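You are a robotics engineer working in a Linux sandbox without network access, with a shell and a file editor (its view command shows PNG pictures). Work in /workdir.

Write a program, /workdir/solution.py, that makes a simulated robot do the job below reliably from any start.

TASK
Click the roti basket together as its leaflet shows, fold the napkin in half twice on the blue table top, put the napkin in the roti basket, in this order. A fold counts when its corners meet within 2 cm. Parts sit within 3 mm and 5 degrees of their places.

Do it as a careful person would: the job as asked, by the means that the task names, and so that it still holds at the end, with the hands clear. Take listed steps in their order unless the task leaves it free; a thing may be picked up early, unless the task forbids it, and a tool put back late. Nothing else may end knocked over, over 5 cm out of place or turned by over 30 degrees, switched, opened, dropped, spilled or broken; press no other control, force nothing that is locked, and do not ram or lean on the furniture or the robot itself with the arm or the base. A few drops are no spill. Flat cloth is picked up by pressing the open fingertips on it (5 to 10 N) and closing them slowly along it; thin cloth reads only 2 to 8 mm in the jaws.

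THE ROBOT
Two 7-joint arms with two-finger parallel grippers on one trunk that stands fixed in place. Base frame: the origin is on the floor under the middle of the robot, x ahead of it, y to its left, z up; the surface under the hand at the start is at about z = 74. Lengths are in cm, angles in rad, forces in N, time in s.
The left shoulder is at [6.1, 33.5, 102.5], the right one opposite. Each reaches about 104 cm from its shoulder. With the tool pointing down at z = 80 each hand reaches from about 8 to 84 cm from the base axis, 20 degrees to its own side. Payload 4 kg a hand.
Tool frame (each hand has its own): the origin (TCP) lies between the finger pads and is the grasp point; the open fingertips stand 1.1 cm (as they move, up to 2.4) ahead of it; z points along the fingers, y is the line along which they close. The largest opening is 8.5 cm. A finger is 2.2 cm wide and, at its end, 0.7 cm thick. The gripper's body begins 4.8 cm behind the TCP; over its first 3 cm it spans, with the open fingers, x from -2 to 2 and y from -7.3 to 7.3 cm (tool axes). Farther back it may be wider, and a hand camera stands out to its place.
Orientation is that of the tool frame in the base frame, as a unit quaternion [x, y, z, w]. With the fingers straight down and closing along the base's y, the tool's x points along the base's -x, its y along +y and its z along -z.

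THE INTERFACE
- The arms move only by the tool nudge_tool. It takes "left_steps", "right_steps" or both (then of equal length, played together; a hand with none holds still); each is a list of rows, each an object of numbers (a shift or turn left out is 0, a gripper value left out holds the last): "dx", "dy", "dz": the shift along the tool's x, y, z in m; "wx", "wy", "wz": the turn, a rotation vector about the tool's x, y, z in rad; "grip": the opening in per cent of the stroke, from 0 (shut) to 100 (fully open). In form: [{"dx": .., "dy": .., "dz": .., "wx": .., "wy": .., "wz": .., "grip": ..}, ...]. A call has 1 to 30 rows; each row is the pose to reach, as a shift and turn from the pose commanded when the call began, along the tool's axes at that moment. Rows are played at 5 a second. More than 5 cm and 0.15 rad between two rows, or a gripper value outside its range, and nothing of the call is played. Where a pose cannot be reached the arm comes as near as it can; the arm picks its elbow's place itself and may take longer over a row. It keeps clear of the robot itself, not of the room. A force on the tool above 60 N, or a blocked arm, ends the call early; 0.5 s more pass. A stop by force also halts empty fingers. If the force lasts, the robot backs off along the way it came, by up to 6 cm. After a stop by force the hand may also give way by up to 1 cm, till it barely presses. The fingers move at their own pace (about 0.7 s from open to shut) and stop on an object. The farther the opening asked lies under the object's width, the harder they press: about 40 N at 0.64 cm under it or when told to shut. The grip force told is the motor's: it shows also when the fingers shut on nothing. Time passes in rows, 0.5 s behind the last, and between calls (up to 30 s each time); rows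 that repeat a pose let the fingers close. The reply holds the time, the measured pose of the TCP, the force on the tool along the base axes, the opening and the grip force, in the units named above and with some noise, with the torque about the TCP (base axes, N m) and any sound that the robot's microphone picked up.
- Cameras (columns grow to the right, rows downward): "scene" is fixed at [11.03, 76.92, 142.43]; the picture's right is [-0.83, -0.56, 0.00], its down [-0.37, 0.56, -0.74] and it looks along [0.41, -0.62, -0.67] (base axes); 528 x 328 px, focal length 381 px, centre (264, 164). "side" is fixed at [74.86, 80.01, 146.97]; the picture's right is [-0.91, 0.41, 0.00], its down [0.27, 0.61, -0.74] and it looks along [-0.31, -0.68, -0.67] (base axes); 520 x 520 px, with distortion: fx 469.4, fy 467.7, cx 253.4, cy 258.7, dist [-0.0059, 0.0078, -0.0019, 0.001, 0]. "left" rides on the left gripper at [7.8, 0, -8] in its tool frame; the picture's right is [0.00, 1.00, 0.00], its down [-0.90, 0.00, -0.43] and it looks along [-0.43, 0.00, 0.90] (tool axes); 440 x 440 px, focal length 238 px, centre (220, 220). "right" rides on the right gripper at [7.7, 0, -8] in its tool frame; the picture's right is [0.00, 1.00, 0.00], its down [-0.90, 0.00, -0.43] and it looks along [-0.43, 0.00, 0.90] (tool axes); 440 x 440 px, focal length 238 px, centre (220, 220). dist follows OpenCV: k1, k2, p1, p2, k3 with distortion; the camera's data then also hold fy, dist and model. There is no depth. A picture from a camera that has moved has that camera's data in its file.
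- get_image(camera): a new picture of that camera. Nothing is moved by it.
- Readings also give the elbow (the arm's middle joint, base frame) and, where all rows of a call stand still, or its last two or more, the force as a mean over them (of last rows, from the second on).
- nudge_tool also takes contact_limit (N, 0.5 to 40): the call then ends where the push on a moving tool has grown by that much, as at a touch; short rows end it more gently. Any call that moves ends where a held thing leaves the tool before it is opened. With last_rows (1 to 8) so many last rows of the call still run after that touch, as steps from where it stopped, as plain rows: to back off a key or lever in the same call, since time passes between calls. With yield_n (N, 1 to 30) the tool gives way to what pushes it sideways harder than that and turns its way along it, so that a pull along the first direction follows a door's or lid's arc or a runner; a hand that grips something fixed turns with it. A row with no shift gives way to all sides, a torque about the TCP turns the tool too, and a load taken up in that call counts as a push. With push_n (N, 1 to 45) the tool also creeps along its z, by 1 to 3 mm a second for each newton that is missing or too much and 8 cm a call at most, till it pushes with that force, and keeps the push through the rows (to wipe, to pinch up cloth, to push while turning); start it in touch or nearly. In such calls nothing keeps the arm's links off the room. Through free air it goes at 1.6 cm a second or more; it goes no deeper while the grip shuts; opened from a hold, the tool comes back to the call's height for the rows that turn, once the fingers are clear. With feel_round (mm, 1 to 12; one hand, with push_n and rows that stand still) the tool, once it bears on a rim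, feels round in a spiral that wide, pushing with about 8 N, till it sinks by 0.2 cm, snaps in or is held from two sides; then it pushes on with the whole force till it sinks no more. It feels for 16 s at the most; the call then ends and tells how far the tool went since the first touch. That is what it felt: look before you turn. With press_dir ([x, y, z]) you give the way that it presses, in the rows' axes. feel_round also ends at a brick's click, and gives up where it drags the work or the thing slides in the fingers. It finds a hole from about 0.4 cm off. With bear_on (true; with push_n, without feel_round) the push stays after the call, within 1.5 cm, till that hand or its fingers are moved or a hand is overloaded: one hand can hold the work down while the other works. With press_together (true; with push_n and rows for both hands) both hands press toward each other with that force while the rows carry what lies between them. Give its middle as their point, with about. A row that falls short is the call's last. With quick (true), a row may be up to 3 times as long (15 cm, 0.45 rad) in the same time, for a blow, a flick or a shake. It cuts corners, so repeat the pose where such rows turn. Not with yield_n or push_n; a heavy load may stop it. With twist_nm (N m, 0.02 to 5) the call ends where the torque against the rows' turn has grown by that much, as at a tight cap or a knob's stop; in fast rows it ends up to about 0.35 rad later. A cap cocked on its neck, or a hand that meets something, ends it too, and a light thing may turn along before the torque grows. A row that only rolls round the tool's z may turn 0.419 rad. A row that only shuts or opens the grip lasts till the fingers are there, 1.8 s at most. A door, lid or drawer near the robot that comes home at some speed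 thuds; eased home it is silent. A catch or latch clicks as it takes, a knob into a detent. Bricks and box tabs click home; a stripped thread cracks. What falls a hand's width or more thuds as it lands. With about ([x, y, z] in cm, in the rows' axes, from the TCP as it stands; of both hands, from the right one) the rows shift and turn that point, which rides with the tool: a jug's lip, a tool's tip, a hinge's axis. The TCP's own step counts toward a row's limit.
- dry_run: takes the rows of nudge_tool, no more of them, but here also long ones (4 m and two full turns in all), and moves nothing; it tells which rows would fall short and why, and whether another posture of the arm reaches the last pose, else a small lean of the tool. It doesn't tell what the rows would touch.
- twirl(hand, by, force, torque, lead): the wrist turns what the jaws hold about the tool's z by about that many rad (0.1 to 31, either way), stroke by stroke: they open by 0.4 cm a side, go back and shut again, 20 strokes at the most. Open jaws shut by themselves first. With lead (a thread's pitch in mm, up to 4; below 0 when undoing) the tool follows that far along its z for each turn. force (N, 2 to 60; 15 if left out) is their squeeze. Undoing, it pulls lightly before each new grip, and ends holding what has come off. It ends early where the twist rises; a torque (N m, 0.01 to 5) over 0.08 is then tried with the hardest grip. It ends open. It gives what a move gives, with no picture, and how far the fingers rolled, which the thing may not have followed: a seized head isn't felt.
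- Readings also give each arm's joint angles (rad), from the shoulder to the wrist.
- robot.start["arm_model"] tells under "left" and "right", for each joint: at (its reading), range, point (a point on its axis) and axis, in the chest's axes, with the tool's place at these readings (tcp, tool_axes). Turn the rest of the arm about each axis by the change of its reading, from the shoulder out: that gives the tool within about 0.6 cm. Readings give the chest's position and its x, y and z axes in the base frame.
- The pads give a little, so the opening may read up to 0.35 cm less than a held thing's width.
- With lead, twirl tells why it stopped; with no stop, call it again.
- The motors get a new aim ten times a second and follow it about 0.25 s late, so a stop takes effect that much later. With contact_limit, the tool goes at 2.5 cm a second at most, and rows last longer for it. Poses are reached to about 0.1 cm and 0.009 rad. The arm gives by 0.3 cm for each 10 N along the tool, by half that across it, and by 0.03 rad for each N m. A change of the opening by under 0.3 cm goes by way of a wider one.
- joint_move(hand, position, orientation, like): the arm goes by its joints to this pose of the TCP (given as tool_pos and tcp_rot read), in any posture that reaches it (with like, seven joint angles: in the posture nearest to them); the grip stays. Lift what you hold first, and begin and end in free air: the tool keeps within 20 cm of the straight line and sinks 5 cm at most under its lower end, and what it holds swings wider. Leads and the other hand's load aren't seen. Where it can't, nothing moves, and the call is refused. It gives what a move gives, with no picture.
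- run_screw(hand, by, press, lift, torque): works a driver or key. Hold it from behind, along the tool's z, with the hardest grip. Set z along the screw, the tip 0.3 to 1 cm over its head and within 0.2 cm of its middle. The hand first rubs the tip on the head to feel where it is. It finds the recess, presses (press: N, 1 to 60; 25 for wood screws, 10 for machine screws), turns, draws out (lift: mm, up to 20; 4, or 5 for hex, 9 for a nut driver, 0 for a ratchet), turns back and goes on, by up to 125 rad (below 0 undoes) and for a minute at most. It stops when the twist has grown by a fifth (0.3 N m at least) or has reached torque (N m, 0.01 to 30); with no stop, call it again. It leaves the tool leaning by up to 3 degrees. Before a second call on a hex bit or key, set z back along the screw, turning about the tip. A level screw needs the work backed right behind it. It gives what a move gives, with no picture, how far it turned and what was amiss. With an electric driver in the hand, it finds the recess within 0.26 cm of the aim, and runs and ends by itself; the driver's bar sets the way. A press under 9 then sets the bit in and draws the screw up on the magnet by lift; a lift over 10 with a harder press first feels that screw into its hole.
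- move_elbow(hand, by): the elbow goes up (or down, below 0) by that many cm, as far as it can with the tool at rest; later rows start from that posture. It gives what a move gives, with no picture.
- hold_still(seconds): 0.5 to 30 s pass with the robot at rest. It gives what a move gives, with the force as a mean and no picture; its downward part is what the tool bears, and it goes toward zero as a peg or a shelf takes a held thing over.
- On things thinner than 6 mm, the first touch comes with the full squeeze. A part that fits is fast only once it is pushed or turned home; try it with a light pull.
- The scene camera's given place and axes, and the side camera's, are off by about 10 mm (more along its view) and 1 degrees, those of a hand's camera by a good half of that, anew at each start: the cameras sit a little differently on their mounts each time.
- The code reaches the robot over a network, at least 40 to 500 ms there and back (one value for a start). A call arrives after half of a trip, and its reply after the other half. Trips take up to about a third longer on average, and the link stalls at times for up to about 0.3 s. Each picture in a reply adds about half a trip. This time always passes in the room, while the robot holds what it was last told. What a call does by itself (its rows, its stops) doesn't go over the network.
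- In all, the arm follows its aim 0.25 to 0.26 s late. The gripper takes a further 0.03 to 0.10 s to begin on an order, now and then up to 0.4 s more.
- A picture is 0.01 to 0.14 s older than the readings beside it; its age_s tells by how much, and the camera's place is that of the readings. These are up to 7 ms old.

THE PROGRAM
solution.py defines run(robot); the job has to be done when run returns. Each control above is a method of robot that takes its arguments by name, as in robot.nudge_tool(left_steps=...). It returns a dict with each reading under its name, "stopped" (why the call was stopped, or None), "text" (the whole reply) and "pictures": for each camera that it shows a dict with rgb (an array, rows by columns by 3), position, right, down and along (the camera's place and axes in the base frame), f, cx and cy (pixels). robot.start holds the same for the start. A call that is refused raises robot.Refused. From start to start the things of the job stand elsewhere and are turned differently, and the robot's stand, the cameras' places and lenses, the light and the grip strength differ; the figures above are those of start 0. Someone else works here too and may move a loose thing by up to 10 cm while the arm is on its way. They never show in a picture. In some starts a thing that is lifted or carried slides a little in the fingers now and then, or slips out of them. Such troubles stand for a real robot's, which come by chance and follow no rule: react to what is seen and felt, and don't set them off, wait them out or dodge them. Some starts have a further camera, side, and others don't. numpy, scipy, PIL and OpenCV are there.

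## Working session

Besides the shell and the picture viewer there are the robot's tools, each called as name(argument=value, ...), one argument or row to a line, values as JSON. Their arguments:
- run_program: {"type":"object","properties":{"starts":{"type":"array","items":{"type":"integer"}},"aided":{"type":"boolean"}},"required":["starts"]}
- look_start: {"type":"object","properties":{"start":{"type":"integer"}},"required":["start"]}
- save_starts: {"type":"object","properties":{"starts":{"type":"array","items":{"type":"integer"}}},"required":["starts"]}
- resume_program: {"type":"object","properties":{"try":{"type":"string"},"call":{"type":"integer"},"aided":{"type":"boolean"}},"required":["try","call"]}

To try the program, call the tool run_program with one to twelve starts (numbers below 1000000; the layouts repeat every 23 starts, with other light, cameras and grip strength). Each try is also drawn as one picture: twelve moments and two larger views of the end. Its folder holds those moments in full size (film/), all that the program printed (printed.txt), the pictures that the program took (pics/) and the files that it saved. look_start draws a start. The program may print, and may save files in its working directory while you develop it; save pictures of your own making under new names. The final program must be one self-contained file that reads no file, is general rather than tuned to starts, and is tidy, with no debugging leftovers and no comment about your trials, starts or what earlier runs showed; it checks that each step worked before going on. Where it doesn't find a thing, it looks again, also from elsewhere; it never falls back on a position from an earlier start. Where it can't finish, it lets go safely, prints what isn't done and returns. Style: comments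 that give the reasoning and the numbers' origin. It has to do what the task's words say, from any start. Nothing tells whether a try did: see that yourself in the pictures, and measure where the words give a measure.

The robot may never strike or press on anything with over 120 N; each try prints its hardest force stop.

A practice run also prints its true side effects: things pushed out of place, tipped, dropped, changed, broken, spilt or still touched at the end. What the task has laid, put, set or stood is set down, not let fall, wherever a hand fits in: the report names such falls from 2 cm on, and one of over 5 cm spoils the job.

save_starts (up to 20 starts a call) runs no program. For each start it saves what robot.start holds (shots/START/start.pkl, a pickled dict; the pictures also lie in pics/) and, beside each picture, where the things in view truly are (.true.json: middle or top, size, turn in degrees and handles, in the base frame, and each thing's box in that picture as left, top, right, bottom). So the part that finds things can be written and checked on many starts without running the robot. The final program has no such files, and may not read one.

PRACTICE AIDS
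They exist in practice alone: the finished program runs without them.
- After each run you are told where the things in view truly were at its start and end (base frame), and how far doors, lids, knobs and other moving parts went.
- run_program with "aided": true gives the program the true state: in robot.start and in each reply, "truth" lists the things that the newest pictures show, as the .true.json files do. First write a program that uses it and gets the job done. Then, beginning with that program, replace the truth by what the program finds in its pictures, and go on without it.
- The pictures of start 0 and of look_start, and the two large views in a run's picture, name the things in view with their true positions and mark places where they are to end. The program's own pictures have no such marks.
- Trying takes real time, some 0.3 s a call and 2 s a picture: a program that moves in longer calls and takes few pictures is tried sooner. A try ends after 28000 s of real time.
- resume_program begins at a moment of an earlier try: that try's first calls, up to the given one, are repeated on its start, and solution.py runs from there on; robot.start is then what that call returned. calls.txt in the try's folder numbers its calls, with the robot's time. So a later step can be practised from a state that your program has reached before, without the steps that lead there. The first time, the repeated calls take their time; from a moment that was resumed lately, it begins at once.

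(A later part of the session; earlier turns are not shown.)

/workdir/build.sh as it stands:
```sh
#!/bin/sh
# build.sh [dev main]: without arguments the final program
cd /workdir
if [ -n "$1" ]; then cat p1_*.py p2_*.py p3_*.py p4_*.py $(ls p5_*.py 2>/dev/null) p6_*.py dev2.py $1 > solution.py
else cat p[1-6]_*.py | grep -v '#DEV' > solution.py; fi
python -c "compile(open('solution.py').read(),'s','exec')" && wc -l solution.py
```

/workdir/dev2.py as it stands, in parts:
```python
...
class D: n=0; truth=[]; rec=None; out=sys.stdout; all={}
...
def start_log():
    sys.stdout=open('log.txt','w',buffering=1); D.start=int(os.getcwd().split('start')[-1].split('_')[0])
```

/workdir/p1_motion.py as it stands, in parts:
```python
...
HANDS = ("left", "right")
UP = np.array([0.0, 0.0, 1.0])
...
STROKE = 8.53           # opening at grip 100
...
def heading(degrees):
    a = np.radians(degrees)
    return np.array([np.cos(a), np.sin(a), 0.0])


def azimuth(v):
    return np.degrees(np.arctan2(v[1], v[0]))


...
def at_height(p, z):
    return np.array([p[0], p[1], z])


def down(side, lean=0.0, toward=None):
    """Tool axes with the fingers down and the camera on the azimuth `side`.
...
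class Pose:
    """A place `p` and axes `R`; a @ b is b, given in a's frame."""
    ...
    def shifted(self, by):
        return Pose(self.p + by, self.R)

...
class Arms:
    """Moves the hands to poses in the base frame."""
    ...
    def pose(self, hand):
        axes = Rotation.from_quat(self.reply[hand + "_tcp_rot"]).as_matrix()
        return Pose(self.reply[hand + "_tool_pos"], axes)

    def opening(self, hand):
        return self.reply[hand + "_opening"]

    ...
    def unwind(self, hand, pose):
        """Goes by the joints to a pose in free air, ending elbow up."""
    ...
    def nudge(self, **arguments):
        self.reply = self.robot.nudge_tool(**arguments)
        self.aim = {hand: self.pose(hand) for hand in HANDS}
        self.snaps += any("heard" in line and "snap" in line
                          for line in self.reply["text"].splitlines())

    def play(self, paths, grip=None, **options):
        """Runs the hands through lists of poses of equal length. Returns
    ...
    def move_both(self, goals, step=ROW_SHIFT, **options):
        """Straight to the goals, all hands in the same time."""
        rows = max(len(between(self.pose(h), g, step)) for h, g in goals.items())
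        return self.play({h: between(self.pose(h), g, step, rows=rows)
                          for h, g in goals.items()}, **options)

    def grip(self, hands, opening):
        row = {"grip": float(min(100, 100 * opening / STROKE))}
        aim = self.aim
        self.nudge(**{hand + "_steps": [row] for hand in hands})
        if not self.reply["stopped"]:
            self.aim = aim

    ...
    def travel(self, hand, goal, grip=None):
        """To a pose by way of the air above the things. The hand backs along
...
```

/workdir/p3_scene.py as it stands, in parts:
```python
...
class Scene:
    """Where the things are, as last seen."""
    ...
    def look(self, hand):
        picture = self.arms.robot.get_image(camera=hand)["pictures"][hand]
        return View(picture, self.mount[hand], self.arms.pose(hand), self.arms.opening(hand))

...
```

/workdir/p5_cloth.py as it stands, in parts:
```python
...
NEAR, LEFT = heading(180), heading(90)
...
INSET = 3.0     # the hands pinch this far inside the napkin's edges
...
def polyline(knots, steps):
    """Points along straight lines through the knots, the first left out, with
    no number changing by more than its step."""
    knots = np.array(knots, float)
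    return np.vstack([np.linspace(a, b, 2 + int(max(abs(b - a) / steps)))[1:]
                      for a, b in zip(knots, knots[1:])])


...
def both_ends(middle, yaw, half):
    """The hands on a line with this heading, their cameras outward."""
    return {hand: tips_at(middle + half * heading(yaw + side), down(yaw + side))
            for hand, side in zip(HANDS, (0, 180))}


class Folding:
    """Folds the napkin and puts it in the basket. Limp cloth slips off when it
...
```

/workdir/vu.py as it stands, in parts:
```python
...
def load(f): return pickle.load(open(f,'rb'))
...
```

```bash
cd /workdir && grep -h "NAP\|napkin" runs/038_start14/log.txt | cut -c1-220; grep -h "NAP" runs/038_start11/log.txt | cut -c1-220; grep -n push_n runs/038_start14/calls.txt | tail -8 | cut -c1-260; ls runs/038_start14 | head -80 | tr '\n' ' '; cat mont.py; cat vu.py
```

```text
   003 sight napkin [(0.96, [58.1, -3.7], 3), (0.51, [96.8, -16.9], 87)]
   014 sight napkin [(0.95, [57.5, -3.0], 3)]
   015 sight napkin [(0.94, [57.6, -3.3], 0)]
   016 sight napkin [(0.6, [57.1, -3.4], 0)]
== napkin [56.27 12.71 74.1 ] [ 57.62 -17.59  74.1 ] err [-0.13  0.11  0.  ] [-0.18  0.06 -0.05]
NAP pinch 361.1 [[43.1, 12.1, 74.1], [45.5, -17.9, 74.1], [71.3, -17.3, 74.2], [69.6, 12.9, 74.1]] top 75.6 d [26.51 25.81 30.1  30.25 40.74 39.11] op [0.19, 0.22]
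NAP carry 365.2 [[62.0, 19.2, 77.7], [60.0, -7.1, 79.6], [63.9, -9.5, 76.9], [64.5, 19.7, 77.2]] top 92.0 d [ 2.6   5.32 26.44 29.21 28.77 27.28] op [0.19, 0.22]
NAP carry 371.4 [[53.1, 19.3, 74.1], [49.9, -9.7, 74.1], [55.6, -9.7, 74.2], [55.0, 20.5, 74.1]] top 76.1 d [ 2.25  5.7  29.18 30.21 29.11 30.63] op [0.19, 0.22]
NAP fold1 378.7 [[52.9, 19.3, 74.1], [49.8, -10.0, 74.1], [55.6, -9.9, 74.2], [54.9, 20.3, 74.1]] top 76.5 d [ 2.24  5.8  29.46 30.21 29.32 30.73] op [8.53, 0.22]
NAP carry 386.5 [[52.7, 19.3, 74.1], [53.5, 17.7, 74.5], [54.0, 22.1, 74.1], [54.6, 20.4, 74.1]] top 78.0 d [2.2  4.45 1.83 1.8  3.09 2.94] op [8.53, 0.16]
NAP fold2 398.1 [[51.6, 19.7, 74.1], [52.7, 18.1, 74.5], [52.8, 22.5, 74.1], [53.5, 20.9, 74.1]] top 77.7 d [2.25 4.42 1.98 1.75 3.05 2.94] op [8.53, 0.01]
NAP pinch 417.4 [[52.5, 19.6, 74.1], [53.7, 18.0, 74.5], [53.9, 22.3, 74.1], [54.5, 20.7, 74.1]] top 76.4 d [2.28 4.32 2.04 1.71 3.04 2.84] op [8.53, 0.39]
NAP carry 425.1 [[47.9, -12.9, 74.1], [49.7, -12.4, 74.3], [46.1, -10.6, 74.1], [47.8, -10.6, 74.1]] top 85.7 d [2.3  4.03 1.88 1.7  2.92 2.62] op [8.53, 0.34]
NAP carry 429.9 [[53.6, -27.2, 75.3], [55.1, -25.8, 75.7], [51.5, -24.7, 75.3], [53.1, -24.8, 75.3]] top 80.1 d [2.45 3.79 2.09 1.6  3.26 2.27] op [8.53, 0.34]
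    raise Trouble("the napkin hangs over the basket's rim")
<run_path>.Trouble: the napkin hangs over the basket's rim
FAIL the napkin hangs over the basket's rim
NAP end 438.7 [[53.6, -27.1, 75.3], [55.0, -25.7, 75.7], [51.4, -24.7, 75.3], [53.0, -24.8, 75.3]] top 79.3 d [2.38 3.76 2.02 1.6  3.26 2.23] op [8.53, 8.5]
NAP pinch 418.2 [[42.9, 4.7, 74.1], [44.6, -25.6, 74.1], [71.4, -24.0, 74.1], [67.7, 6.0, 74.1]] top 75.5 d [24.83 26.85 30.35 30.23 40.45 39.14] op [0.31, 0.2]
NAP carry 423.4 [[62.5, 17.4, 78.0], [62.3, -12.8, 77.1], [63.7, -13.3, 77.2], [64.5, 16.3, 80.1]] top 92.1 d [ 3.1   1.49 30.21 29.75 30.73 29.34] op [0.19, 0.2]
NAP carry 431.0 [[53.3, 17.8, 74.1], [54.8, -12.4, 74.1], [55.1, -13.1, 74.2], [51.2, 16.7, 74.2]] top 76.3 d [ 2.37  0.77 30.24 30.05 30.95 29.32] op [0.19, 0.2]
NAP fold1 440.4 [[53.7, 17.5, 74.1], [54.8, -12.7, 74.1], [55.1, -13.4, 74.2], [51.5, 16.4, 74.2]] top 76.1 d [ 2.46  0.77 30.22 30.02 30.93 29.29] op [8.52, 0.2]
NAP carry 449.6 [[53.6, 17.5, 74.1], [55.1, 15.1, 74.2], [54.4, 16.8, 74.1], [51.0, 17.1, 74.2]] top 77.2 d [2.63 1.84 2.83 3.41 1.06 4.56] op [8.52, 0.2]
NAP fold2 464.7 [[52.1, 18.1, 74.1], [52.6, 16.6, 74.3], [52.5, 17.6, 74.1], [49.5, 17.6, 74.2]] top 76.9 d [2.65 1.02 1.59 3.   0.64 3.26] op [8.52, 0.0]
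NAP pinch 488.0 [[52.2, 18.1, 74.1], [52.8, 16.2, 74.4], [52.6, 17.4, 74.1], [49.5, 17.6, 74.2]] top 76.5 d [2.75 1.25 2.01 3.11 0.81 3.59] op [8.52, 0.34]
NAP carry 497.4 [[48.2, -17.8, 74.1], [50.2, -18.5, 74.3], [49.3, -17.9, 74.1], [47.1, -20.1, 74.2]] top 85.8 d [2.55 1.1  2.13 3.11 1.1  3.49] op [8.52, 0.25]
NAP carry 503.3 [[53.9, -31.6, 75.3], [55.0, -32.3, 75.7], [54.4, -32.0, 75.4], [53.1, -33.4, 75.4]] top 80.1 d [1.97 0.73 1.36 1.91 0.65 2.22] op [8.52, 0.25]
NAP end 514.2 [[53.9, -31.6, 75.3], [55.0, -32.2, 75.7], [54.4, -31.9, 75.4], [53.1, -33.4, 75.4]] top 78.7 d [1.97 0.73 1.32 1.98 0.59 2.27] op [8.52, 8.48]
001_first_look_l.pkl 001_first_look_l.png 002_first_look_r.pkl 002_first_look_r.png 003_survey_r.pkl 003_survey_r.png 004_calibrate_l.pkl 004_calibrate_l.png 005_calibrate_l.pkl 005_calibrate_l.png 006_calibrate_l.pkl 006_calibrate_l.png 007_calibrate_l.pkl 007_calibrate_l.png 008_calibrate_l.pkl 008_calibrate_l.png 009_calibrate_r.pkl 009_calibrate_r.png 010_calibrate_r.pkl 010_calibrate_r.png 011_calibrate_r.pkl 011_calibrate_r.png 012_calibrate_r.pkl 012_calibrate_r.png 013_calibrate_r.pkl 013_calibrate_r.png 014_survey_r.pkl 014_survey_r.png 015_survey_l.pkl 015_survey_l.png 016_survey_r.pkl 016_survey_r.png 017_approach_r.pkl 017_approach_r.png 018_approach_r.pkl 018_approach_r.png 019_pick_r.pkl 019_pick_r.png 020_insert_r.pkl 020_insert_r.png 021_insert_r.pkl 021_insert_r.png 022_in_r.pkl 022_in_r.png 023_approach_l.pkl 023_approach_l.png 024_approach_l.pkl 024_approach_l.png 025_pick_l.pkl 025_pick_l.png 026_approach_r.pkl 026_approach_r.png 027_approach_r.pkl 027_approach_r.png 028_pick_r.pkl 028_pick_r.png 029_insert_r.pkl 029_insert_r.png 030_insert_r.pkl 030_insert_r.png 031_in_r.pkl 031_in_r.png 032_approach_r.pkl 032_approach_r.png 033_approach_r.pkl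 033_approach_r.png 034_pick_r.pkl 034_pick_r.png 035_insert_r.pkl 035_insert_r.png 036_insert_r.pkl 036_insert_r.png 037_in_r.pkl 037_in_r.png 038_insert_r.pkl 038_insert_r.png 039_insert_r.pkl 039_insert_r.png 040_in_r.pkl 040_in_r.png import sys, cv2, numpy as np
def montage(files, out, cols, scale=1.0):
    ims=[cv2.imread(f) if isinstance(f,str) else f for f in files]
    ims=[i for i in ims if i is not None]
    if scale!=1: ims=[cv2.resize(i,None,fx=scale,fy=scale,interpolation=cv2.INTER_CUBIC) for i in ims]
    h=max(i.shape[0] for i in ims); w=max(i.shape[1] for i in ims)
    rows=(len(ims)+cols-1)//cols
    M=np.zeros((rows*h,cols*w,3),np.uint8)
    for k,i in enumerate(ims):
        M[k//cols*h:k//cols*h+i.shape[0],k%cols*w:k%cols*w+i.shape[1]]=i
    cv2.imwrite(out,M)
if __name__=='__main__':
    montage(sys.argv[4:],sys.argv[1],int(sys.argv[2]),float(sys.argv[3]))
# offline prelude for pkl files of dev2.py
import itertools,glob,pickle,sys,time,os
for f in('p1_motion.py','p2_vision.py','p3_scene.py','p4_basket.py'): exec(open(f).read())
np.set_printoptions(precision=2,suppress=True,linewidth=200)
from mont import montage
def load(f): return pickle.load(open(f,'rb'))
SH={s.name:s for s in(BASKET,GRID,TRIM,HANDLE,HOLDER,NAPKIN,LEAFLET)}
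NAME={'basket':'roti basket','grid':'steam grid','trim':'rim trim','handle':'basket handle'}
def tpose(t):
    n=t['name']; x,y,z=t['centre']
    dy,dz={'steam grid':(90,-0.05),'rim trim':(0,0.65),'basket handle':(90,2.05),'roti basket':(0,-2.25)}[n]
    return flat(x,y,t['yaw']+dy,z+dz)
def tru(d,name): return [t for t in d['truth'] if t['name']==name and 'centre' in t]
def tool_of(d): h=d['cam']; return Pose(d['last'][h+'_tool_pos'],Rotation.from_quat(d['last'][h+'_tcp_rot']).as_matrix())
def mk(d): return View(d['pic'],Pose(*d['mount']),tool_of(d),d['last'][d['cam']+'_opening'])
def V(r,s,n):
    f=sorted(glob.glob(f'runs/{r:03d}_start{s}/{n:03d}_*.pkl' if isinstance(n,int) else f'runs/{r:03d}_start{s}/*{n}*.pkl'))[0]; d=load(f); return mk(d),d
def nums(P): return np.r_[P.p,np.degrees(Rotation.from_matrix(P.R).as_rotvec())]
def err(P,T): e=T.inverse()@P; return np.r_[e.p,wrap(e.yaw,180)]
def big(v,z=2): return cv2.resize(v.rgb[...,::-1].astype(np.uint8),None,fx=z,fy=z,interpolation=cv2.INTER_CUBIC)
def overlay(v,z=2,crop=None,im=None):
    im=big(v,z) if im is None else im; px,out,off,w,g,_=v.last
    for p,o,f,ww,gg in zip(px,out,off,w,g):
        q=(p+(f+gg)*o+.5)*z-.5; cv2.circle(im,tuple(int(x) for x in np.round(q)),1,(0,200,0) if ww>.5 and abs(gg)<1 else (255,0,255) if ww>.5 else (0,255,255),-1)
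    return im if crop is None else im[crop[1]*z:crop[3]*z,crop[0]*z:crop[2]*z]
class FA:
    pass
def scene_of(d):
    s=Scene(FA()); s.near_edge,s.right_end=d['bounds']
    for n,v in d['loose'].items(): s.loose[SH[n]]=[Pose(*x) for x in v]
    s.seated=[(SH[n],Pose(*x)) for n,x in d['seated']]
    return s
def heldpose(r,s,n):
    for f in sorted(glob.glob(f'runs/{r:03d}_start{s}/*measure_held*.pkl'))[::-1]:
        if int(os.path.basename(f)[:3])<=n:
            h=load(f)['held']; return SH[h[0]],Pose(*h[2])
```

```bash
cd /workdir && cat p2_vision.py
```

```text
# ------------------------------------------------------------------ pictures

def small_pose(numbers):
    """A shift in cm and a rotation vector in degrees."""
    axes = Rotation.from_rotvec(np.radians(numbers[3:])).as_matrix()
    return Pose(numbers[:3], axes)


def ramp(value, low, high):
    return np.clip((value - low) / (high - low), 0, 1)


def read(image, pixels):
    """The image's values at a table of pixels; 0 outside of it."""
    table = np.clip(pixels, -9, 9999).astype(np.float32).reshape(-1, *pixels.shape[-2:])
    if not table.size:
        return np.zeros(pixels.shape[:-1])
    values = cv2.remap(image, table[..., 0], table[..., 1], cv2.INTER_LINEAR)
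    return values.reshape(pixels.shape[:-1] + image.shape[2:])


def lattice(middle, half, cell):
    """Points of a level square about `middle`; rows run along x."""
    steps = np.arange(-round(half / cell), round(half / cell) + 1) * cell
    return middle + np.stack(np.broadcast_arrays(steps[:, None], steps, 0.0), -1)


def peak_offset(before, peak, after):
    return 0.5 * (before - after) / np.minimum(before - 2 * peak + after, -1e-9)


def largest_patch(mask):
    _, labels, stats, _ = cv2.connectedComponentsWithStats(mask.astype(np.uint8))
    if len(stats) < 2:
        return mask
    return labels == 1 + stats[1:, cv2.CC_STAT_AREA].argmax()


def colours(rgb):
    """Maps from 0 to 1 of the colours of the job's things. Ratios of channels
    do not change with the light's strength. Once the table top is balanced to
    a fixed blue, (R-G)/(R+G) is 0.53 on the basket and 0.2 at most elsewhere;
    (B-R)/(B+R) is 0.24 on the table, -0.11 on cream parts, -0.33 on wood."""
    rgb = cv2.GaussianBlur(rgb, (0, 0), 0.6) + 2
    table = rgb[(rgb[..., 2] > 1.3 * rgb[..., 0]) & (rgb[..., 1] > 50)]
    if len(table) > 0.03 * rgb[..., 0].size:
        rgb *= [0.755, 1, 1.235] / np.median(table / table[:, 1:2], axis=0)
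    r, g, b = cv2.split(rgb)
    blue = ramp((b - r) / (b + r), 0.03, 0.15) * ramp(g, 25, 40)
    red = ramp((r - g) / (r + g), 0.27, 0.43)
    tan = ramp((r - b) / (r + b), 0.18, 0.28) * (1 - red)
    pale = ramp(1 - blue - red - tan, 0, 1) * ramp(g, 60, 95)
    # Warm light turns a cream part nearly tan, and its shaded side is dim.
    cream = (1 - blue - red) * (1 - 0.7 * ramp((r - b) / (r + b), 0.24, 0.32)) * ramp(g, 30, 50)
    relief = np.tanh(8 * (g / cv2.GaussianBlur(g, (0, 0), 6) - 1))
    return dict(blue=blue, red=red, tan=tan, cream=cream, pale=pale, relief=relief)


def fingers(opening):
    """Corners of the palm, the pads and the linkages in the tool's frame."""
    gap, tip = opening / 2, tip_ahead(opening)
    # Back from the tip, inner side, outer side, half width; from pictures.
    pad = [(0, gap, gap + 0.7, 1.1), (3.7, gap, gap + 1.1, 1.2)]
    linkage = [(3.7, gap + 0.3, gap + 1.2, 1.3), (4.9, gap + 0.4, gap + 3.2, 1.5),
               (8.6, 0.9, 6.6, 1.6)]
    palm = block((-2, 2), (-3, 3), (-7, -5.3))
    return [palm] + [np.array([(x, sign * y, tip - back) for back, *sides, half in body
                               for x in (-half, half) for y in sides])
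                     for sign in (1, -1) for body in (pad, linkage)]


class View:
    """A hand camera's picture. `mount` sets the camera's told place right."""

    def __init__(self, picture, mount, tool, opening):
        self.rgb = picture["rgb"].astype(np.float32)
        self.focal = picture["f"]
        # The told centre counts from the picture's corner, OpenCV from the
        # middle of the first pixel.
        self.centre = np.array([picture["cx"], picture["cy"]]) - 0.5
        axes = np.column_stack([picture[k] for k in ("right", "down", "along")])
        self.told = Pose(picture["position"], Rotation.from_matrix(axes).as_matrix())
        self.camera = self.told @ mount
        self.tool = tool
        self.clear = np.ones(self.rgb.shape[:2], np.float32)
        self.hide(fingers(opening), tool)
        self.colour = {name: seen * self.clear
                       for name, seen in colours(self.rgb).items()}

    def project(self, points):
        local = self.camera.local(points)
        depth = np.maximum(local[..., 2:], 1e-3)
        return local[..., :2] / depth * self.focal + self.centre

    def cast(self, pixels, z):
        """Where the rays through the pixels meet the level z."""
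        slope = (pixels - self.centre) / self.focal
        rays = np.insert(slope, 2, 1.0, axis=-1) @ self.camera.R.T
        return self.camera.p + rays * ((z - self.camera.p[2]) / rays[..., 2:])

    def sample(self, image, points):
        return read(image, self.project(points))

    def hull(self, points):
        """The corners, in order, of a convex body's picture: their numbers and
        pixels. A body that reaches behind the camera has none."""
        if self.camera.local(points)[:, 2].min() < 1:
            return np.zeros(0, int), np.zeros((0, 2))
        pixels = self.project(points)
        order = cv2.convexHull(pixels.astype(np.float32), returnPoints=False)[:, 0]
        return order, pixels[order]

    def hide(self, bodies, pose):
        """Marks the picture of a thing as no use for what lies behind it."""
        for body in bodies:
            corners = self.hull(pose.point(body))[1].round().astype(np.int32)
            if len(corners):
                cv2.fillConvexPoly(self.clear, corners, 0)
                cv2.polylines(self.clear, [corners], True, 0, 3)


# -------------------------------------------------------------------- shapes

class Shape:
    """How a thing looks, in its own frame; sizes are measured in pictures.

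    rest: height of the origin when the thing stands on the table.
    size: half its length, half its width, and its top over the origin.
    sure: the least score and support (see search and fit) of a true sight.
    marks: (colour, weight, points on one level), to find it by.
    bodies: corners of its convex pieces, to measure it by. They have `colour`.
    backdrop: further pieces, whose own edges are no use.
    yaws: the turns that it may have."""

    def __init__(self, name, rest, size, sure, marks, bodies=(), colour=None,
                 backdrop=(), yaws=range(0, 180, 3)):
        self.name, self.rest, self.sure, self.marks = name, rest, sure, marks
        self.yaws = yaws
        self.half, self.top = size[:2], size[2]
        self.bodies, self.colour, self.backdrop = bodies, colour, backdrop
        self.box = block((-size[0], size[0]), (-size[1], size[1]), (-rest, self.top))


def spread(xs, ys, z=0.0):
    return np.array([(x, y, z) for x in xs for y in ys], float)


def frame(half_x, half_y, z, step=0.7):
    """Points round a rectangle."""
    points = []
    for way in (0, 90, 180, 270):
        depth, half = (half_y, half_x) if way % 180 else (half_x, half_y)
        count = round(2 * half / step)
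        for along in half * ((2 * np.arange(count) + 1) / count - 1):
            points.append(depth * heading(way) + along * heading(way + 90) + z * UP)
    return np.array(points)


def block(xs, ys, zs, bevel=0.0):
    """Corners of a box between these bounds, its edges bevelled."""
    corners = np.array(list(itertools.product(xs, ys, zs)), float)
    inward = bevel * np.sign(corners.mean(0) - corners)
    return np.vstack([corners + inward * way for way in 1 - np.eye(3)]) if bevel else corners


def ring(middle, radius, axes=np.eye(3)):
    return Pose(middle, axes).point([radius * heading(a) for a in range(0, 360, 15)])


def post(x, y, radius, zs):
    return np.vstack([ring([x, y, z], radius) for z in zs])


def basket_shape():
    """Origin under the floor's middle, x to a wall with sockets."""
    sockets = spread((-10.9, 10.9), (-3.2, 3.2), 4.5)
    rings = np.vstack([sockets + 0.5 * heading(a) for a in range(0, 360, 60)])
    marks = [("red", 1.3, spread((-10.1, 10.1), np.arange(-10, 10.1, 0.5), 4.5)),
             ("red", 0.3, rings), ("red", -0.3, rings[:, [1, 0, 2]]),
             ("red", -0.6, frame(10.9, 10.9, 4.5)), ("red", -0.6, frame(10.9, 10.9, 0))]
    bodies = [post(x, y, 0.8, (2.8, 4.5)) for x, y, _ in sockets]
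    bodies += [post(x, y, 0.3, (0, 4.48)) for x, y, _ in spread((-10.1, 10.1), (-10.1, 10.1))]
    # The walls come in pieces, as some of them may be behind the camera.
    pieces = [(flat(0, 0, way, 0), (y - 2.2, y + 2.2))
              for way in range(0, 360, 90) for y in range(-8, 9, 4)]
    bodies += [side.point(block((10, 10.31), ys, (0, 4.5), 0.09)) for side, ys in pieces]
    floor = [side.point(block((9.3, 10.2), ys, (0, 0.1))) for side, ys in pieces]
    return Shape("basket", 0.0, (11.7, 10.4, 4.5), (0.55, 0.4), marks, bodies, "red", floor)


def grid_shape():
    """Origin on the plate's top, x along it. It has 15 by 7 holes, a fin on
    top, and a rail under each outer row of holes."""
    along, across = np.arange(-7, 8) * 1.262, np.arange(-3, 4) * 1.274
    holes = spread(along, across[1:-1])
    holes = holes[(abs(holes[:, 0]) > 3) | (holes[:, 1] != 0)]
    crossings = spread(along[1:] - 0.63, across[1:] - 0.64)
    marks = [("relief", 0.35, crossings), ("relief", -0.35, holes),
             ("pale", 0.3, frame(9.5, 4.5, 0)), ("pale", -0.3, frame(10.4, 5.4, 0))]
    xs, ys = (np.r_[-end, np.add.outer(middles, (-0.33, 0.33)).ravel(), end]
              for end, middles in ((9.77, along), (4.78, across)))
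    bodies = [block(bar, ys[[0, -1]], (0, 0)) for bar in xs.reshape(-1, 2)]
    bodies += [block(xs[[0, -1]], bar, (0, 0)) for bar in ys.reshape(-1, 2)]
    bodies.append(block((-2.2, 2.2), (-0.2, 0.2), (0, 0.9)))
    rails = [block((-9.5, 9.5), (y - 0.3, y + 0.3), (-0.8, 0)) for y in (-3.85, 3.85)]
    return Shape("grid", 0.8, (9.8, 4.8, 0.9), (0.6, 0.2), marks, bodies, "pale", rails)


def trim_shape():
    """Origin on the top, x along it. It is a channel, open below."""
    along, across = np.arange(-8.2, 8.3, 0.2), (-0.3, 0, 0.3)
    top, beside = spread(along, across, -0.3), spread(along, (-1.5, 1.5), -0.3)
    marks = [("pale", 0.6, top), ("tan", -0.5, top), ("blue", 0.4, beside),
             ("red", 0.4, beside), ("pale", -0.3, beside),
             ("pale", -0.2, spread((-9.2, -8.9, 8.9, 9.2), across, -0.3))]
    bodies = [block((-8.5, 8.5), (-0.6, 0.6), (-0.6, 0.02), 0.08)]
    bodies += [block((-8.5, 8.5), (0.2 * lip, 0.59 * lip), (-1.3, -0.3)) for lip in (-1, 1)]
    return Shape("trim", 1.3, (8.5, 0.6, 0), (0.75, 0.7), marks, bodies, "cream")


def handle_shape():
    """Origin on the bar's axis, x along it; it rests in its holder. Each leg
    ends in a collar and a peg."""
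    centre = np.array([1.8, 0, -1.42])
    bend = [turn([0, 1, 0], a) for a in range(90, 181, 15)]
    rings = [ring([0, 0, 0], 0.51, bend[0]), ring([3.22, 0, -3.4], 0.51)]
    rings[1:1] = [ring(centre - 1.42 * axes[:, 0], 0.51, axes) for axes in bend]
    half = [np.vstack(pair) for pair in zip(rings, rings[1:])]
    half += [post(3.22, 0, 0.7, (-3.34, -3.57)),
             np.vstack([post(3.22, 0, 0.42, (-3.5, -4.68)), ring([3.22, 0, -4.97], 0.1)])]
    bodies = half + [body * [-1, 1, 1] for body in half]
    return Shape("handle", 5.25, (3.9, 0.7, 0.5), (0, 0.4), [], bodies, "cream")


def holder_shape():
    """The wooden block that the handles stand in; origin on its top, x along
    their bars."""
    marks = [("tan", 0.75, spread(np.arange(-3.8, 3.9, 0.4), (-5.6, -1.5, 0, 1.5, 5.6))),
             ("blue", 0.35, frame(5.2, 6.9, 0)), ("tan", -0.75, frame(5.2, 6.9, 0)),
             ("blue", -0.35, frame(3.9, 5.6, 0))]
    return Shape("holder", 0.8, (4.3, 6.0, 0), (0.7, 0), marks)


def napkin_shape():
    inside = spread(*[np.arange(-13.5, 14, 0.75)] * 2)
    marks = [("tan", 0.7, inside), ("pale", 0.3, inside), ("blue", -0.6, frame(14, 14, 0)),
             ("blue", 0.6, frame(16, 16, 0)), ("tan", -0.6, frame(16, 16, 0))]
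    return Shape("napkin", 0.1, (15.2, 15.2, 0), (0.5, 0), marks)


def leaflet_shape():
    """The board that faces the robot and leans back by 36 degrees; origin in
    the middle of its foot, x along the foot, and the board toward -y. In front
    of it is the table or the napkin."""
    along = np.arange(-20.5, 21, 0.5)
    foot, front = spread(along, [-0.5], 0.7), spread(along, (0.7, 1.4, 2.1))
    marks = [("pale", 0.5, foot), ("tan", -0.7, foot),
             ("blue", 0.4, front), ("tan", 0.7, front), ("pale", -0.1, front)]
    for z in (1, 4):
        board = spread(along, [-0.73 * z], z)
        marks += [("blue", -0.3, board), ("tan", -0.3, board),
                  ("pale", -0.15, spread((-22.5, -21.7, 21.7, 22.5), [-0.73 * z], z))]
    return Shape("leaflet", 0.0, (21, 0, 26.5), (0.5, 0), marks, yaws=range(63, 120, 3))


BASKET, GRID, TRIM, HANDLE = basket_shape(), grid_shape(), trim_shape(), handle_shape()
HOLDER, NAPKIN, LEAFLET = holder_shape(), napkin_shape(), leaflet_shape()


# ------------------------------------------------------------------- finding

def search(view, shape, middle, half, count=1):
    """The poses on the table within `half` of `middle` where the shape's marks
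    fit best, each with its score, which is about 1 for a clear sight."""
    cell = 0.2 if max(shape.half) < 11 else 0.3
    size = int(max(np.hypot(*points.T[:2]).max() for *_, points in shape.marks) / cell) + 2
    half = round(half / cell) * cell
    maps = [view.sample(view.colour[colour], lattice(
        at_height(middle, TABLE + shape.rest + points[0, 2]), half + size * cell, cell))
        for colour, _, points in shape.marks]
    best, yaws = -9.0, 0.0
    for yaw in shape.yaws:
        score = 0
        for seen, (_, weight, points) in zip(maps, shape.marks):
            cells = np.round((points @ turn(UP, yaw).T)[:, :2] / cell).astype(int)
            kernel = np.zeros((2 * size + 1,) * 2, np.float32)
            np.add.at(kernel, tuple(cells.T + size), weight / len(points))
            score = score + cv2.matchTemplate(seen, kernel, cv2.TM_CCORR)
        best, yaws = np.maximum(score, best), np.where(score > best, yaw, yaws)
    places, found = lattice(middle, half, cell), []
    for _ in range(count):
        at = np.unravel_index(best.argmax(), best.shape)
        pose = flat(*places[at][:2], yaws[at], TABLE + shape.rest)
        found.append((best[at], pose))
        taken = np.multiply(shape.half, (1.6, 1)) + 1.5
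        best[(abs(pose.local(places)[..., :2]) < taken).all(-1)] = -9
    return found


def silhouette(view, shape, pose):
    """Points on the thing's outline, one in three pixels: in its own frame, in
    the picture, and the picture's direction out of the thing at each."""
    solid, sides = np.zeros_like(view.clear), [np.zeros((0, 10))]
    for number, body in enumerate([*shape.bodies, *shape.backdrop]):
        order, corners = view.hull(pose.point(body))
        if len(order):
            cv2.fillConvexPoly(solid, np.round(16 * corners).astype(np.int32), 1, shift=4)
        if number < len(shape.bodies):
            start = np.hstack([body[order], corners])
            sides.append(np.hstack([start, np.roll(start, -1, 0) - start]))
    sides = np.vstack(sides)
    lengths = np.linalg.norm(sides[:, 8:], axis=1)
    ends = np.cumsum(lengths)
    way = np.arange(1.5, lengths.sum(), 3)
    side = np.searchsorted(ends, way)
    points = sides[side, :3] + sides[side, 5:8] * (1 - (ends[side] - way) / lengths[side])[:, None]
    pixels = view.project(pose.point(points))
    out = sides[side, :7:-1] * [1, -1] / lengths[side, None]
    keep = (read(solid, pixels + 2 * out) < 0.3) & (read(view.clear, pixels) > 0.99)
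    view.ids = (side[keep], (1 - (ends[side] - way) / lengths[side])[keep], sides)  #DEV
    return points[keep], pixels[keep], out[keep]


def find_edges(view, colour, pixels, out, reach):
    """How far out from each pixel the colour ends, and how clearly. The colour
    tells which step in the picture is the edge; the step's steepest place,
    which blur does not shift, tells where it is."""
    offsets = np.arange(-reach - 2.5, reach + 2.6, 0.5)
    lines = pixels[:, None] + offsets[:, None] * out[:, None]
    rgb, own = read(view.rgb, lines), read(view.colour[colour], lines)
    slope = np.linalg.norm(rgb[:, 2:] - rgb[:, :-2], axis=-1)
    before, here, after = slope[:, 3:-5], slope[:, 4:-4], slope[:, 5:-3]
    clearly = (own[:, :-10] - own[:, 10:]) * read(view.clear, lines)[:, 10:]
    clearly *= ramp(here, 4, 16) * (here >= before) * (here >= after)
    offsets = offsets[5:-5]
    column = (clearly * np.sqrt(here) * (1 - 0.4 * (offsets / reach) ** 2)).argmax(1)
    at = np.arange(len(pixels)), column
    fine = np.clip(peak_offset(before[at], here[at], after[at]), -1, 1)
    return offsets[column] + 0.5 * fine, ramp(clearly[at], 0.2, 0.7)


def fit(view, shape, pose, freedom, axes=None, reaches=(8, 4, 2)):
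    """Moves the pose till the shape's outline lies on the picture's edges.
    `freedom` is how far it may be off along and about `axes`, or its own.
    Returns it with its support: the share of the outline that met an edge."""
    pivot = Pose(pose.p, pose.R if axes is None else axes)
    inner = pivot.inverse() @ pose

    def moved(numbers):
        return pivot @ small_pose(numbers[:6] * freedom) @ inner

    def gaps(numbers):
        # Blur and light swell or shrink the whole outline by about 0.25 pixels.
        return np.sum(view.project(moved(numbers).point(points)) * out, 1) + 0.25 * numbers[6] - goal

    def misses(numbers):
        # Stray edges count little. All edges together weigh as much as 40
        # good to 0.3 pixels, since neighbours share their errors.
        soft = np.arcsinh(gaps(numbers) / (0.2 * reach)) * 0.2 * reach
        return np.r_[soft / 0.3 * np.sqrt(40 * weight / (weight.sum() + 20)), numbers]

    numbers = np.zeros(7)
    for reach in reaches:
        points, pixels, out = silhouette(view, shape, moved(numbers))
        if len(points) < 10:
            return pose, 0.0
        offset, weight = find_edges(view, shape.colour, pixels, out, reach)
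        goal = np.sum(pixels * out, 1) + offset
        numbers = least_squares(misses, numbers, max_nfev=12).x
    # The few points on a thin thing's ends count as much as its long sides.
    met = weight * (abs(gaps(numbers)) < 1.2)
    quarter = np.round(np.arctan2(*out.T) / (np.pi / 2)) % 4
    view.last = (pixels, out, offset, weight, gaps(numbers), points)  #DEV
    return moved(numbers), np.mean([met[quarter == q].mean() for q in set(quarter)])


def table_bounds(views):
    """The blue top's near edge (x) and right end (y)."""
    points = lattice(np.array([65, 0, TABLE]), 90, 0.5)
    blue = np.max([view.sample(view.colour["blue"], points) for view in views], 0)
    top = points[largest_patch(blue > 0.7)]
    if len(top) < 2000:
        raise Trouble("the blue table top is not in sight")
    return np.percentile(top[:, :2], 0.2, axis=0)


# --------------------------------------------------------------- calibration

def match_checks(views, pairs, middle, slack):
    """Pixels that show the same spot of the napkin in two views, as rows of
    (view, view, pixel, pixel); sought within `slack` mm of each other."""
    cell, half = 0.1, 14
    points = lattice(middle, 15, cell)
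    maps, usable = [], []
    for view in views:
        checks = np.log(view.sample(view.rgb, points)[..., 2] + 10)
        maps.append(cv2.GaussianBlur(checks, (0, 0), 1) - cv2.GaussianBlur(checks, (0, 0), 6))
        cloth = view.sample(view.colour["tan"] + view.colour["pale"], points) > 0.5
        usable.append(cv2.erode(cloth.astype(np.uint8), np.ones((2 * half + 13,) * 2),
                                borderValue=0))
    rim = half + slack
    spots = np.arange(rim, len(points) - rim, 20)
    rows = []
    for (i, j), a, b in itertools.product(pairs, spots, spots):
        if not (usable[i][a, b] and usable[j][a, b]):
            continue
        likeness = cv2.matchTemplate(
            maps[j][a - rim:a + rim + 1, b - rim:b + rim + 1],
            maps[i][a - half:a + half + 1, b - half:b + half + 1], cv2.TM_CCOEFF_NORMED)
        u, w = np.unravel_index(likeness.argmax(), likeness.shape)
        if likeness[u, w] > 0.8 and 0 < min(u, w) and max(u, w) < 2 * slack:
            shift = np.array([u - slack + peak_offset(*likeness[u - 1:u + 2, w]),
                              w - slack + peak_offset(*likeness[u, w - 1:w + 2]), 0])
            rows.append((i, j, *views[i].project(points[a, b]),
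                         *views[j].project(points[a, b] + cell * shift)))
    return np.array(rows).reshape(-1, 6)


def fit_mount(views, middle):
    """The camera's error on its mount, as the one that makes all views of the
    flat, checked napkin agree; None if they don't. The checks repeat every
    3 cm, so views from like sides come first, and several depths are tried."""
    def misses(numbers):
        ends = np.zeros((2, len(rows), 3))
        for k, view in enumerate(views):
            view.camera = view.told @ small_pose(numbers)
            for end in (0, 1):
                own = rows[:, end] == k
                ends[end, own] = view.cast(rows[own, 2 + 2 * end:4 + 2 * end], middle[2])
        return np.r_[(ends[0] - ends[1])[:, :2].ravel(), 0.03 * numbers]

    pairs = list(itertools.combinations(range(len(views)), 2))
    alike = [(i, j) for i, j in pairs if views[i].told.R[:, 0] @ views[j].told.R[:, 0] > 0.3]
    for depth in (0, -1.2, 1.2):
        numbers, rows = np.array([0, 0, depth, 0, 0, 0.0]), np.zeros((0, 6))
        for some, slack in ((alike, 14), (pairs, 12), (pairs, 6), (pairs, 3)):
            misses(numbers)
            rows = match_checks(views, some, middle, slack)
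            numbers = least_squares(misses, numbers, loss="cauchy",
                                    f_scale=0.3 if slack > 10 else 0.03).x
        if np.sum(abs(misses(numbers)) < 0.04) > max(1.3 * len(rows), 700):
            return small_pose(numbers)
    return None
```

```bash
cd /workdir
cat > l1.py <<'E'
def corners(s):
    r=s.arms.robot.get_image(camera='scene'); return np.array([t for t in r['truth'] if t['name']=='napkin'][0]['own_corners'])
def lab_pinch(F,c,mode,force,W,rng,shots=False):
    a=F.arms; left,right=(c[0]+c[3])/2,(c[1]+c[2])/2; left[2]=right[2]=74.1
    off=rng.normal(0,0.1,2); left[0]+=off[0]; right[0]+=off[1]
    middle,yaw=(left+right)/2,azimuth(left-right); half=np.linalg.norm(left-right)/2-INSET; tools=both_ends(middle,yaw,half)
    if a.pose('left').p[2]>88:
        for h in HANDS[::-1]: a.travel(h,both_ends(middle+9*UP,yaw,half)[h],W)
    a.move_both({h:t.shifted(3*UP) for h,t in tools.items()},grip=W); a.move_both({h:t.shifted(0.8*UP) for h,t in tools.items()},1.5,grip=W)
    both=lambda rows,**k:a.nudge(left_steps=rows,right_steps=rows,**k)
    both([{}]*8,push_n=force); t0=a.reply['t']
    if shots: [F.scene.look(h,'pre') for h in HANDS]; t0=a.reply['t']
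    ws=np.linspace(W,0,int(W/0.34)); Z=dict(dx=0.,dy=0.,dz=0.,wx=0.,wy=0.,wz=0.)
    if mode==0: rows=[dict(Z,grip=100*w/STROKE) for w in np.r_[W,ws,0,0,0]]
    if mode==1: rows=[{}]*2+[{'grip':100*w/STROKE} for w in ws]+[{'grip':0}]
    if mode==2: rows=[{}]*2+[r for w in ws for r in({'grip':100*w/STROKE},{})]+[{'grip':0}]
    both(rows,push_n=force); dt=a.reply['t']-t0; both([{}]*2)
    if shots: [F.scene.look(h,'post') for h in HANDS]
    c1=corners(F); d=(c1-c)@heading(yaw-90)*[1,1,-1,-1]
    print(f"PIN m{mode} F{force} W{W} dt {dt:.1f} L {d[0]:.1f} {d[3]:.1f} R {d[1]:.1f} {d[2]:.1f} op {a.opening('left')} {a.opening('right')} gf {a.reply['left_grasp_force']} len0 {np.linalg.norm(c[0]-c[3]):.1f} {np.linalg.norm(c[1]-c[2]):.1f}")
    return middle,yaw,half,tools
def undo(F,tools,W):
    a=F.arms; rows=[{'grip':100*w/STROKE} for w in np.linspace(0.6,W+0.6,8)]
    a.nudge(left_steps=rows,right_steps=rows,push_n=5); a.move_both({h:t.shifted(3*UP) for h,t in tools.items()},1.5)
def run(robot):
    start_log(); scene=Scene(Arms(robot)); F=Folding(scene); a=scene.arms; rng=np.random.default_rng(D.start)
    for hand,y in zip(HANDS,(28,-28)): a.unwind(hand,Pose([44,y,105],down(0,15)))
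    V=[(0,7),(1,7),(2,7),(1,5),(1,9.5),(2,5)]
    for j in range(7):
        m,f=V[(j+D.start)%6] if j<6 else (1,7)
        middle,yaw,half,tools=lab_pinch(F,corners(F),m,f,4.2,rng,shots=j in(0,6))
        if j<6: undo(F,tools,4.2)
    E=25; crease=np.array([middle[0]-14,4,74]); 
    def go(knots,steps):
        poses=[both_ends(k[:3],k[3],half-0.1) for k in polyline(knots,steps)]
        if not a.play({h:[p[h] for p in poses] for h in HANDS}): print('play fail')
    K=lambda s,z:(*at_height(crease-s*NEAR,middle[2]+z),90)
    here=(*middle,yaw)
    for j in range(4):
        hang=np.array(K(21,17)); risen=np.r_[(here+0.77*(hang-here))[:2],hang[2],90]
        go([here,risen,hang],(1.2,1.2,1.2,3)); c=corners(F); print('HANG',c[:,2],c[:,0]-hang[0])
        v=(j+D.start)%2
        go([hang,K(0,0.6)] if v==0 else [hang,K(21,15),K(12,12),K(0,0.6)],0.85); here=K(0,0.6); c=corners(F); print('LAY',v,(c[0]-c[3])[:2],(c[1]-c[2])[:2],c[:,0]-crease[0])
    a.grip(HANDS,2.1); a.move_both({h:a.pose(h).shifted(10*UP+3*NEAR) for h in HANDS})
E
sh build.sh l1.py; python - <<'E'
import json,glob
for s in range(23):
    T=json.load(open(glob.glob(f'/workdir/shots/{s}/pics/*scene.true.json')[0]))
    T=T if isinstance(T,list) else T.get('things',T)
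    n=[t for t in T if t['name']=='napkin']; 
    print(s,[t.get('centre') or t.get('top') for t in T if t['name'] in('napkin','roti basket')],[ (t['name'],t.get('centre')) for t in T if 'leaf' in t['name'] or 'holder' in t['name']])
E
```

```text
1778 solution.py
0 [[57.6, -37.9, 76.2], [57.6, -2.8, 74.0], [57.6, -37.9, 75.2]] [('roti basket leaflet', [86.2, 4.4, 87.3])]
1 [[55.7, -45.5, 76.2], [63.9, -13.4, 74.1], [55.7, -45.5, 75.2]] []
2 [[55.9, -33.5, 76.2], [56.3, 2.1, 74.1], [55.9, -33.5, 75.2]] []
3 [[63.3, -31.2, 76.2], [62.6, 7.2, 74.0], [63.3, -31.2, 75.2]] []
4 [[50.1, -39.2, 76.2], [52.6, -7.8, 74.0], [50.1, -39.2, 75.2]] [('roti basket leaflet', [86.1, -7.0, 87.3])]
5 [[50.5, -26.1, 76.2], [52.6, 7.2, 74.0], [50.5, -26.1, 75.2]] [('roti basket leaflet', [83.1, 13.9, 87.3])]
6 [[63.1, -21.2, 76.2], [66.8, 5.3, 74.0], [63.1, -21.2, 75.2]] []
7 [[56.0, -37.8, 76.2], [54.3, -5.6, 74.0], [56.0, -37.8, 75.2]] []
8 [[55.3, -37.9, 76.2], [56.2, -6.4, 74.0], [55.3, -37.9, 75.2]] [('roti basket leaflet', [87.4, -4.2, 87.3])]
9 [[65.6, -40.2, 76.2], [62.6, -7.8, 74.0], [65.6, -40.2, 75.2]] []
10 [[48.5, -32.1, 76.2], [47.6, -2.8, 74.0], [48.5, -32.1, 75.2]] [('roti basket leaflet', [76.1, -2.8, 87.3])]
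11 [[56.5, -42.2, 76.2], [57.1, -10.3, 74.0], [56.5, -42.2, 75.2]] [('roti basket leaflet', [89.7, -9.7, 87.3])]
12 [[46.4, -38.0, 76.2], [52.6, -7.8, 74.0], [46.4, -38.0, 75.2]] [('roti basket leaflet', [83.7, -14.1, 87.3])]
13 [[61.6, -43.2, 76.2], [62.6, -12.8, 74.0], [61.6, -43.2, 75.2]] []
14 [[54.9, -37.8, 76.2], [57.6, -2.8, 74.0], [54.9, -37.8, 75.2]] []
15 [[49.7, -37.9, 76.2], [52.8, -1.0, 74.0], [49.7, -37.9, 75.2]] []
16 [[56.0, -35.2, 76.2], [54.3, -2.8, 74.0], [56.0, -35.2, 75.2]] []
17 [[62.8, -40.4, 76.2], [62.6, -7.8, 74.0], [62.8, -40.4, 75.2]] []
18 [[49.6, -45.3, 76.2], [47.6, -7.8, 74.0], [49.6, -45.3, 75.2]] [('roti basket leaflet', [80.6, -5.7, 87.3])]
19 [[57.4, -40.6, 76.2], [57.6, -7.8, 74.0], [57.4, -40.6, 75.2]] [('roti basket leaflet', [85.8, -3.3, 87.3])]
20 [[46.3, -36.4, 76.2], [47.6, 2.2, 74.0], [46.3, -36.4, 75.2]] [('roti basket leaflet', [81.3, 2.7, 87.3])]
21 [[48.2, -51.9, 76.2], [47.6, -7.8, 74.0], [48.2, -51.9, 75.2]] [('roti basket leaflet', [77.5, -2.1, 87.3])]
22 [[57.1, -36.4, 76.2], [57.6, -2.8, 74.0], [57.1, -36.4, 75.2]] [('roti basket leaflet', [91.2, -1.8, 87.3])]
```

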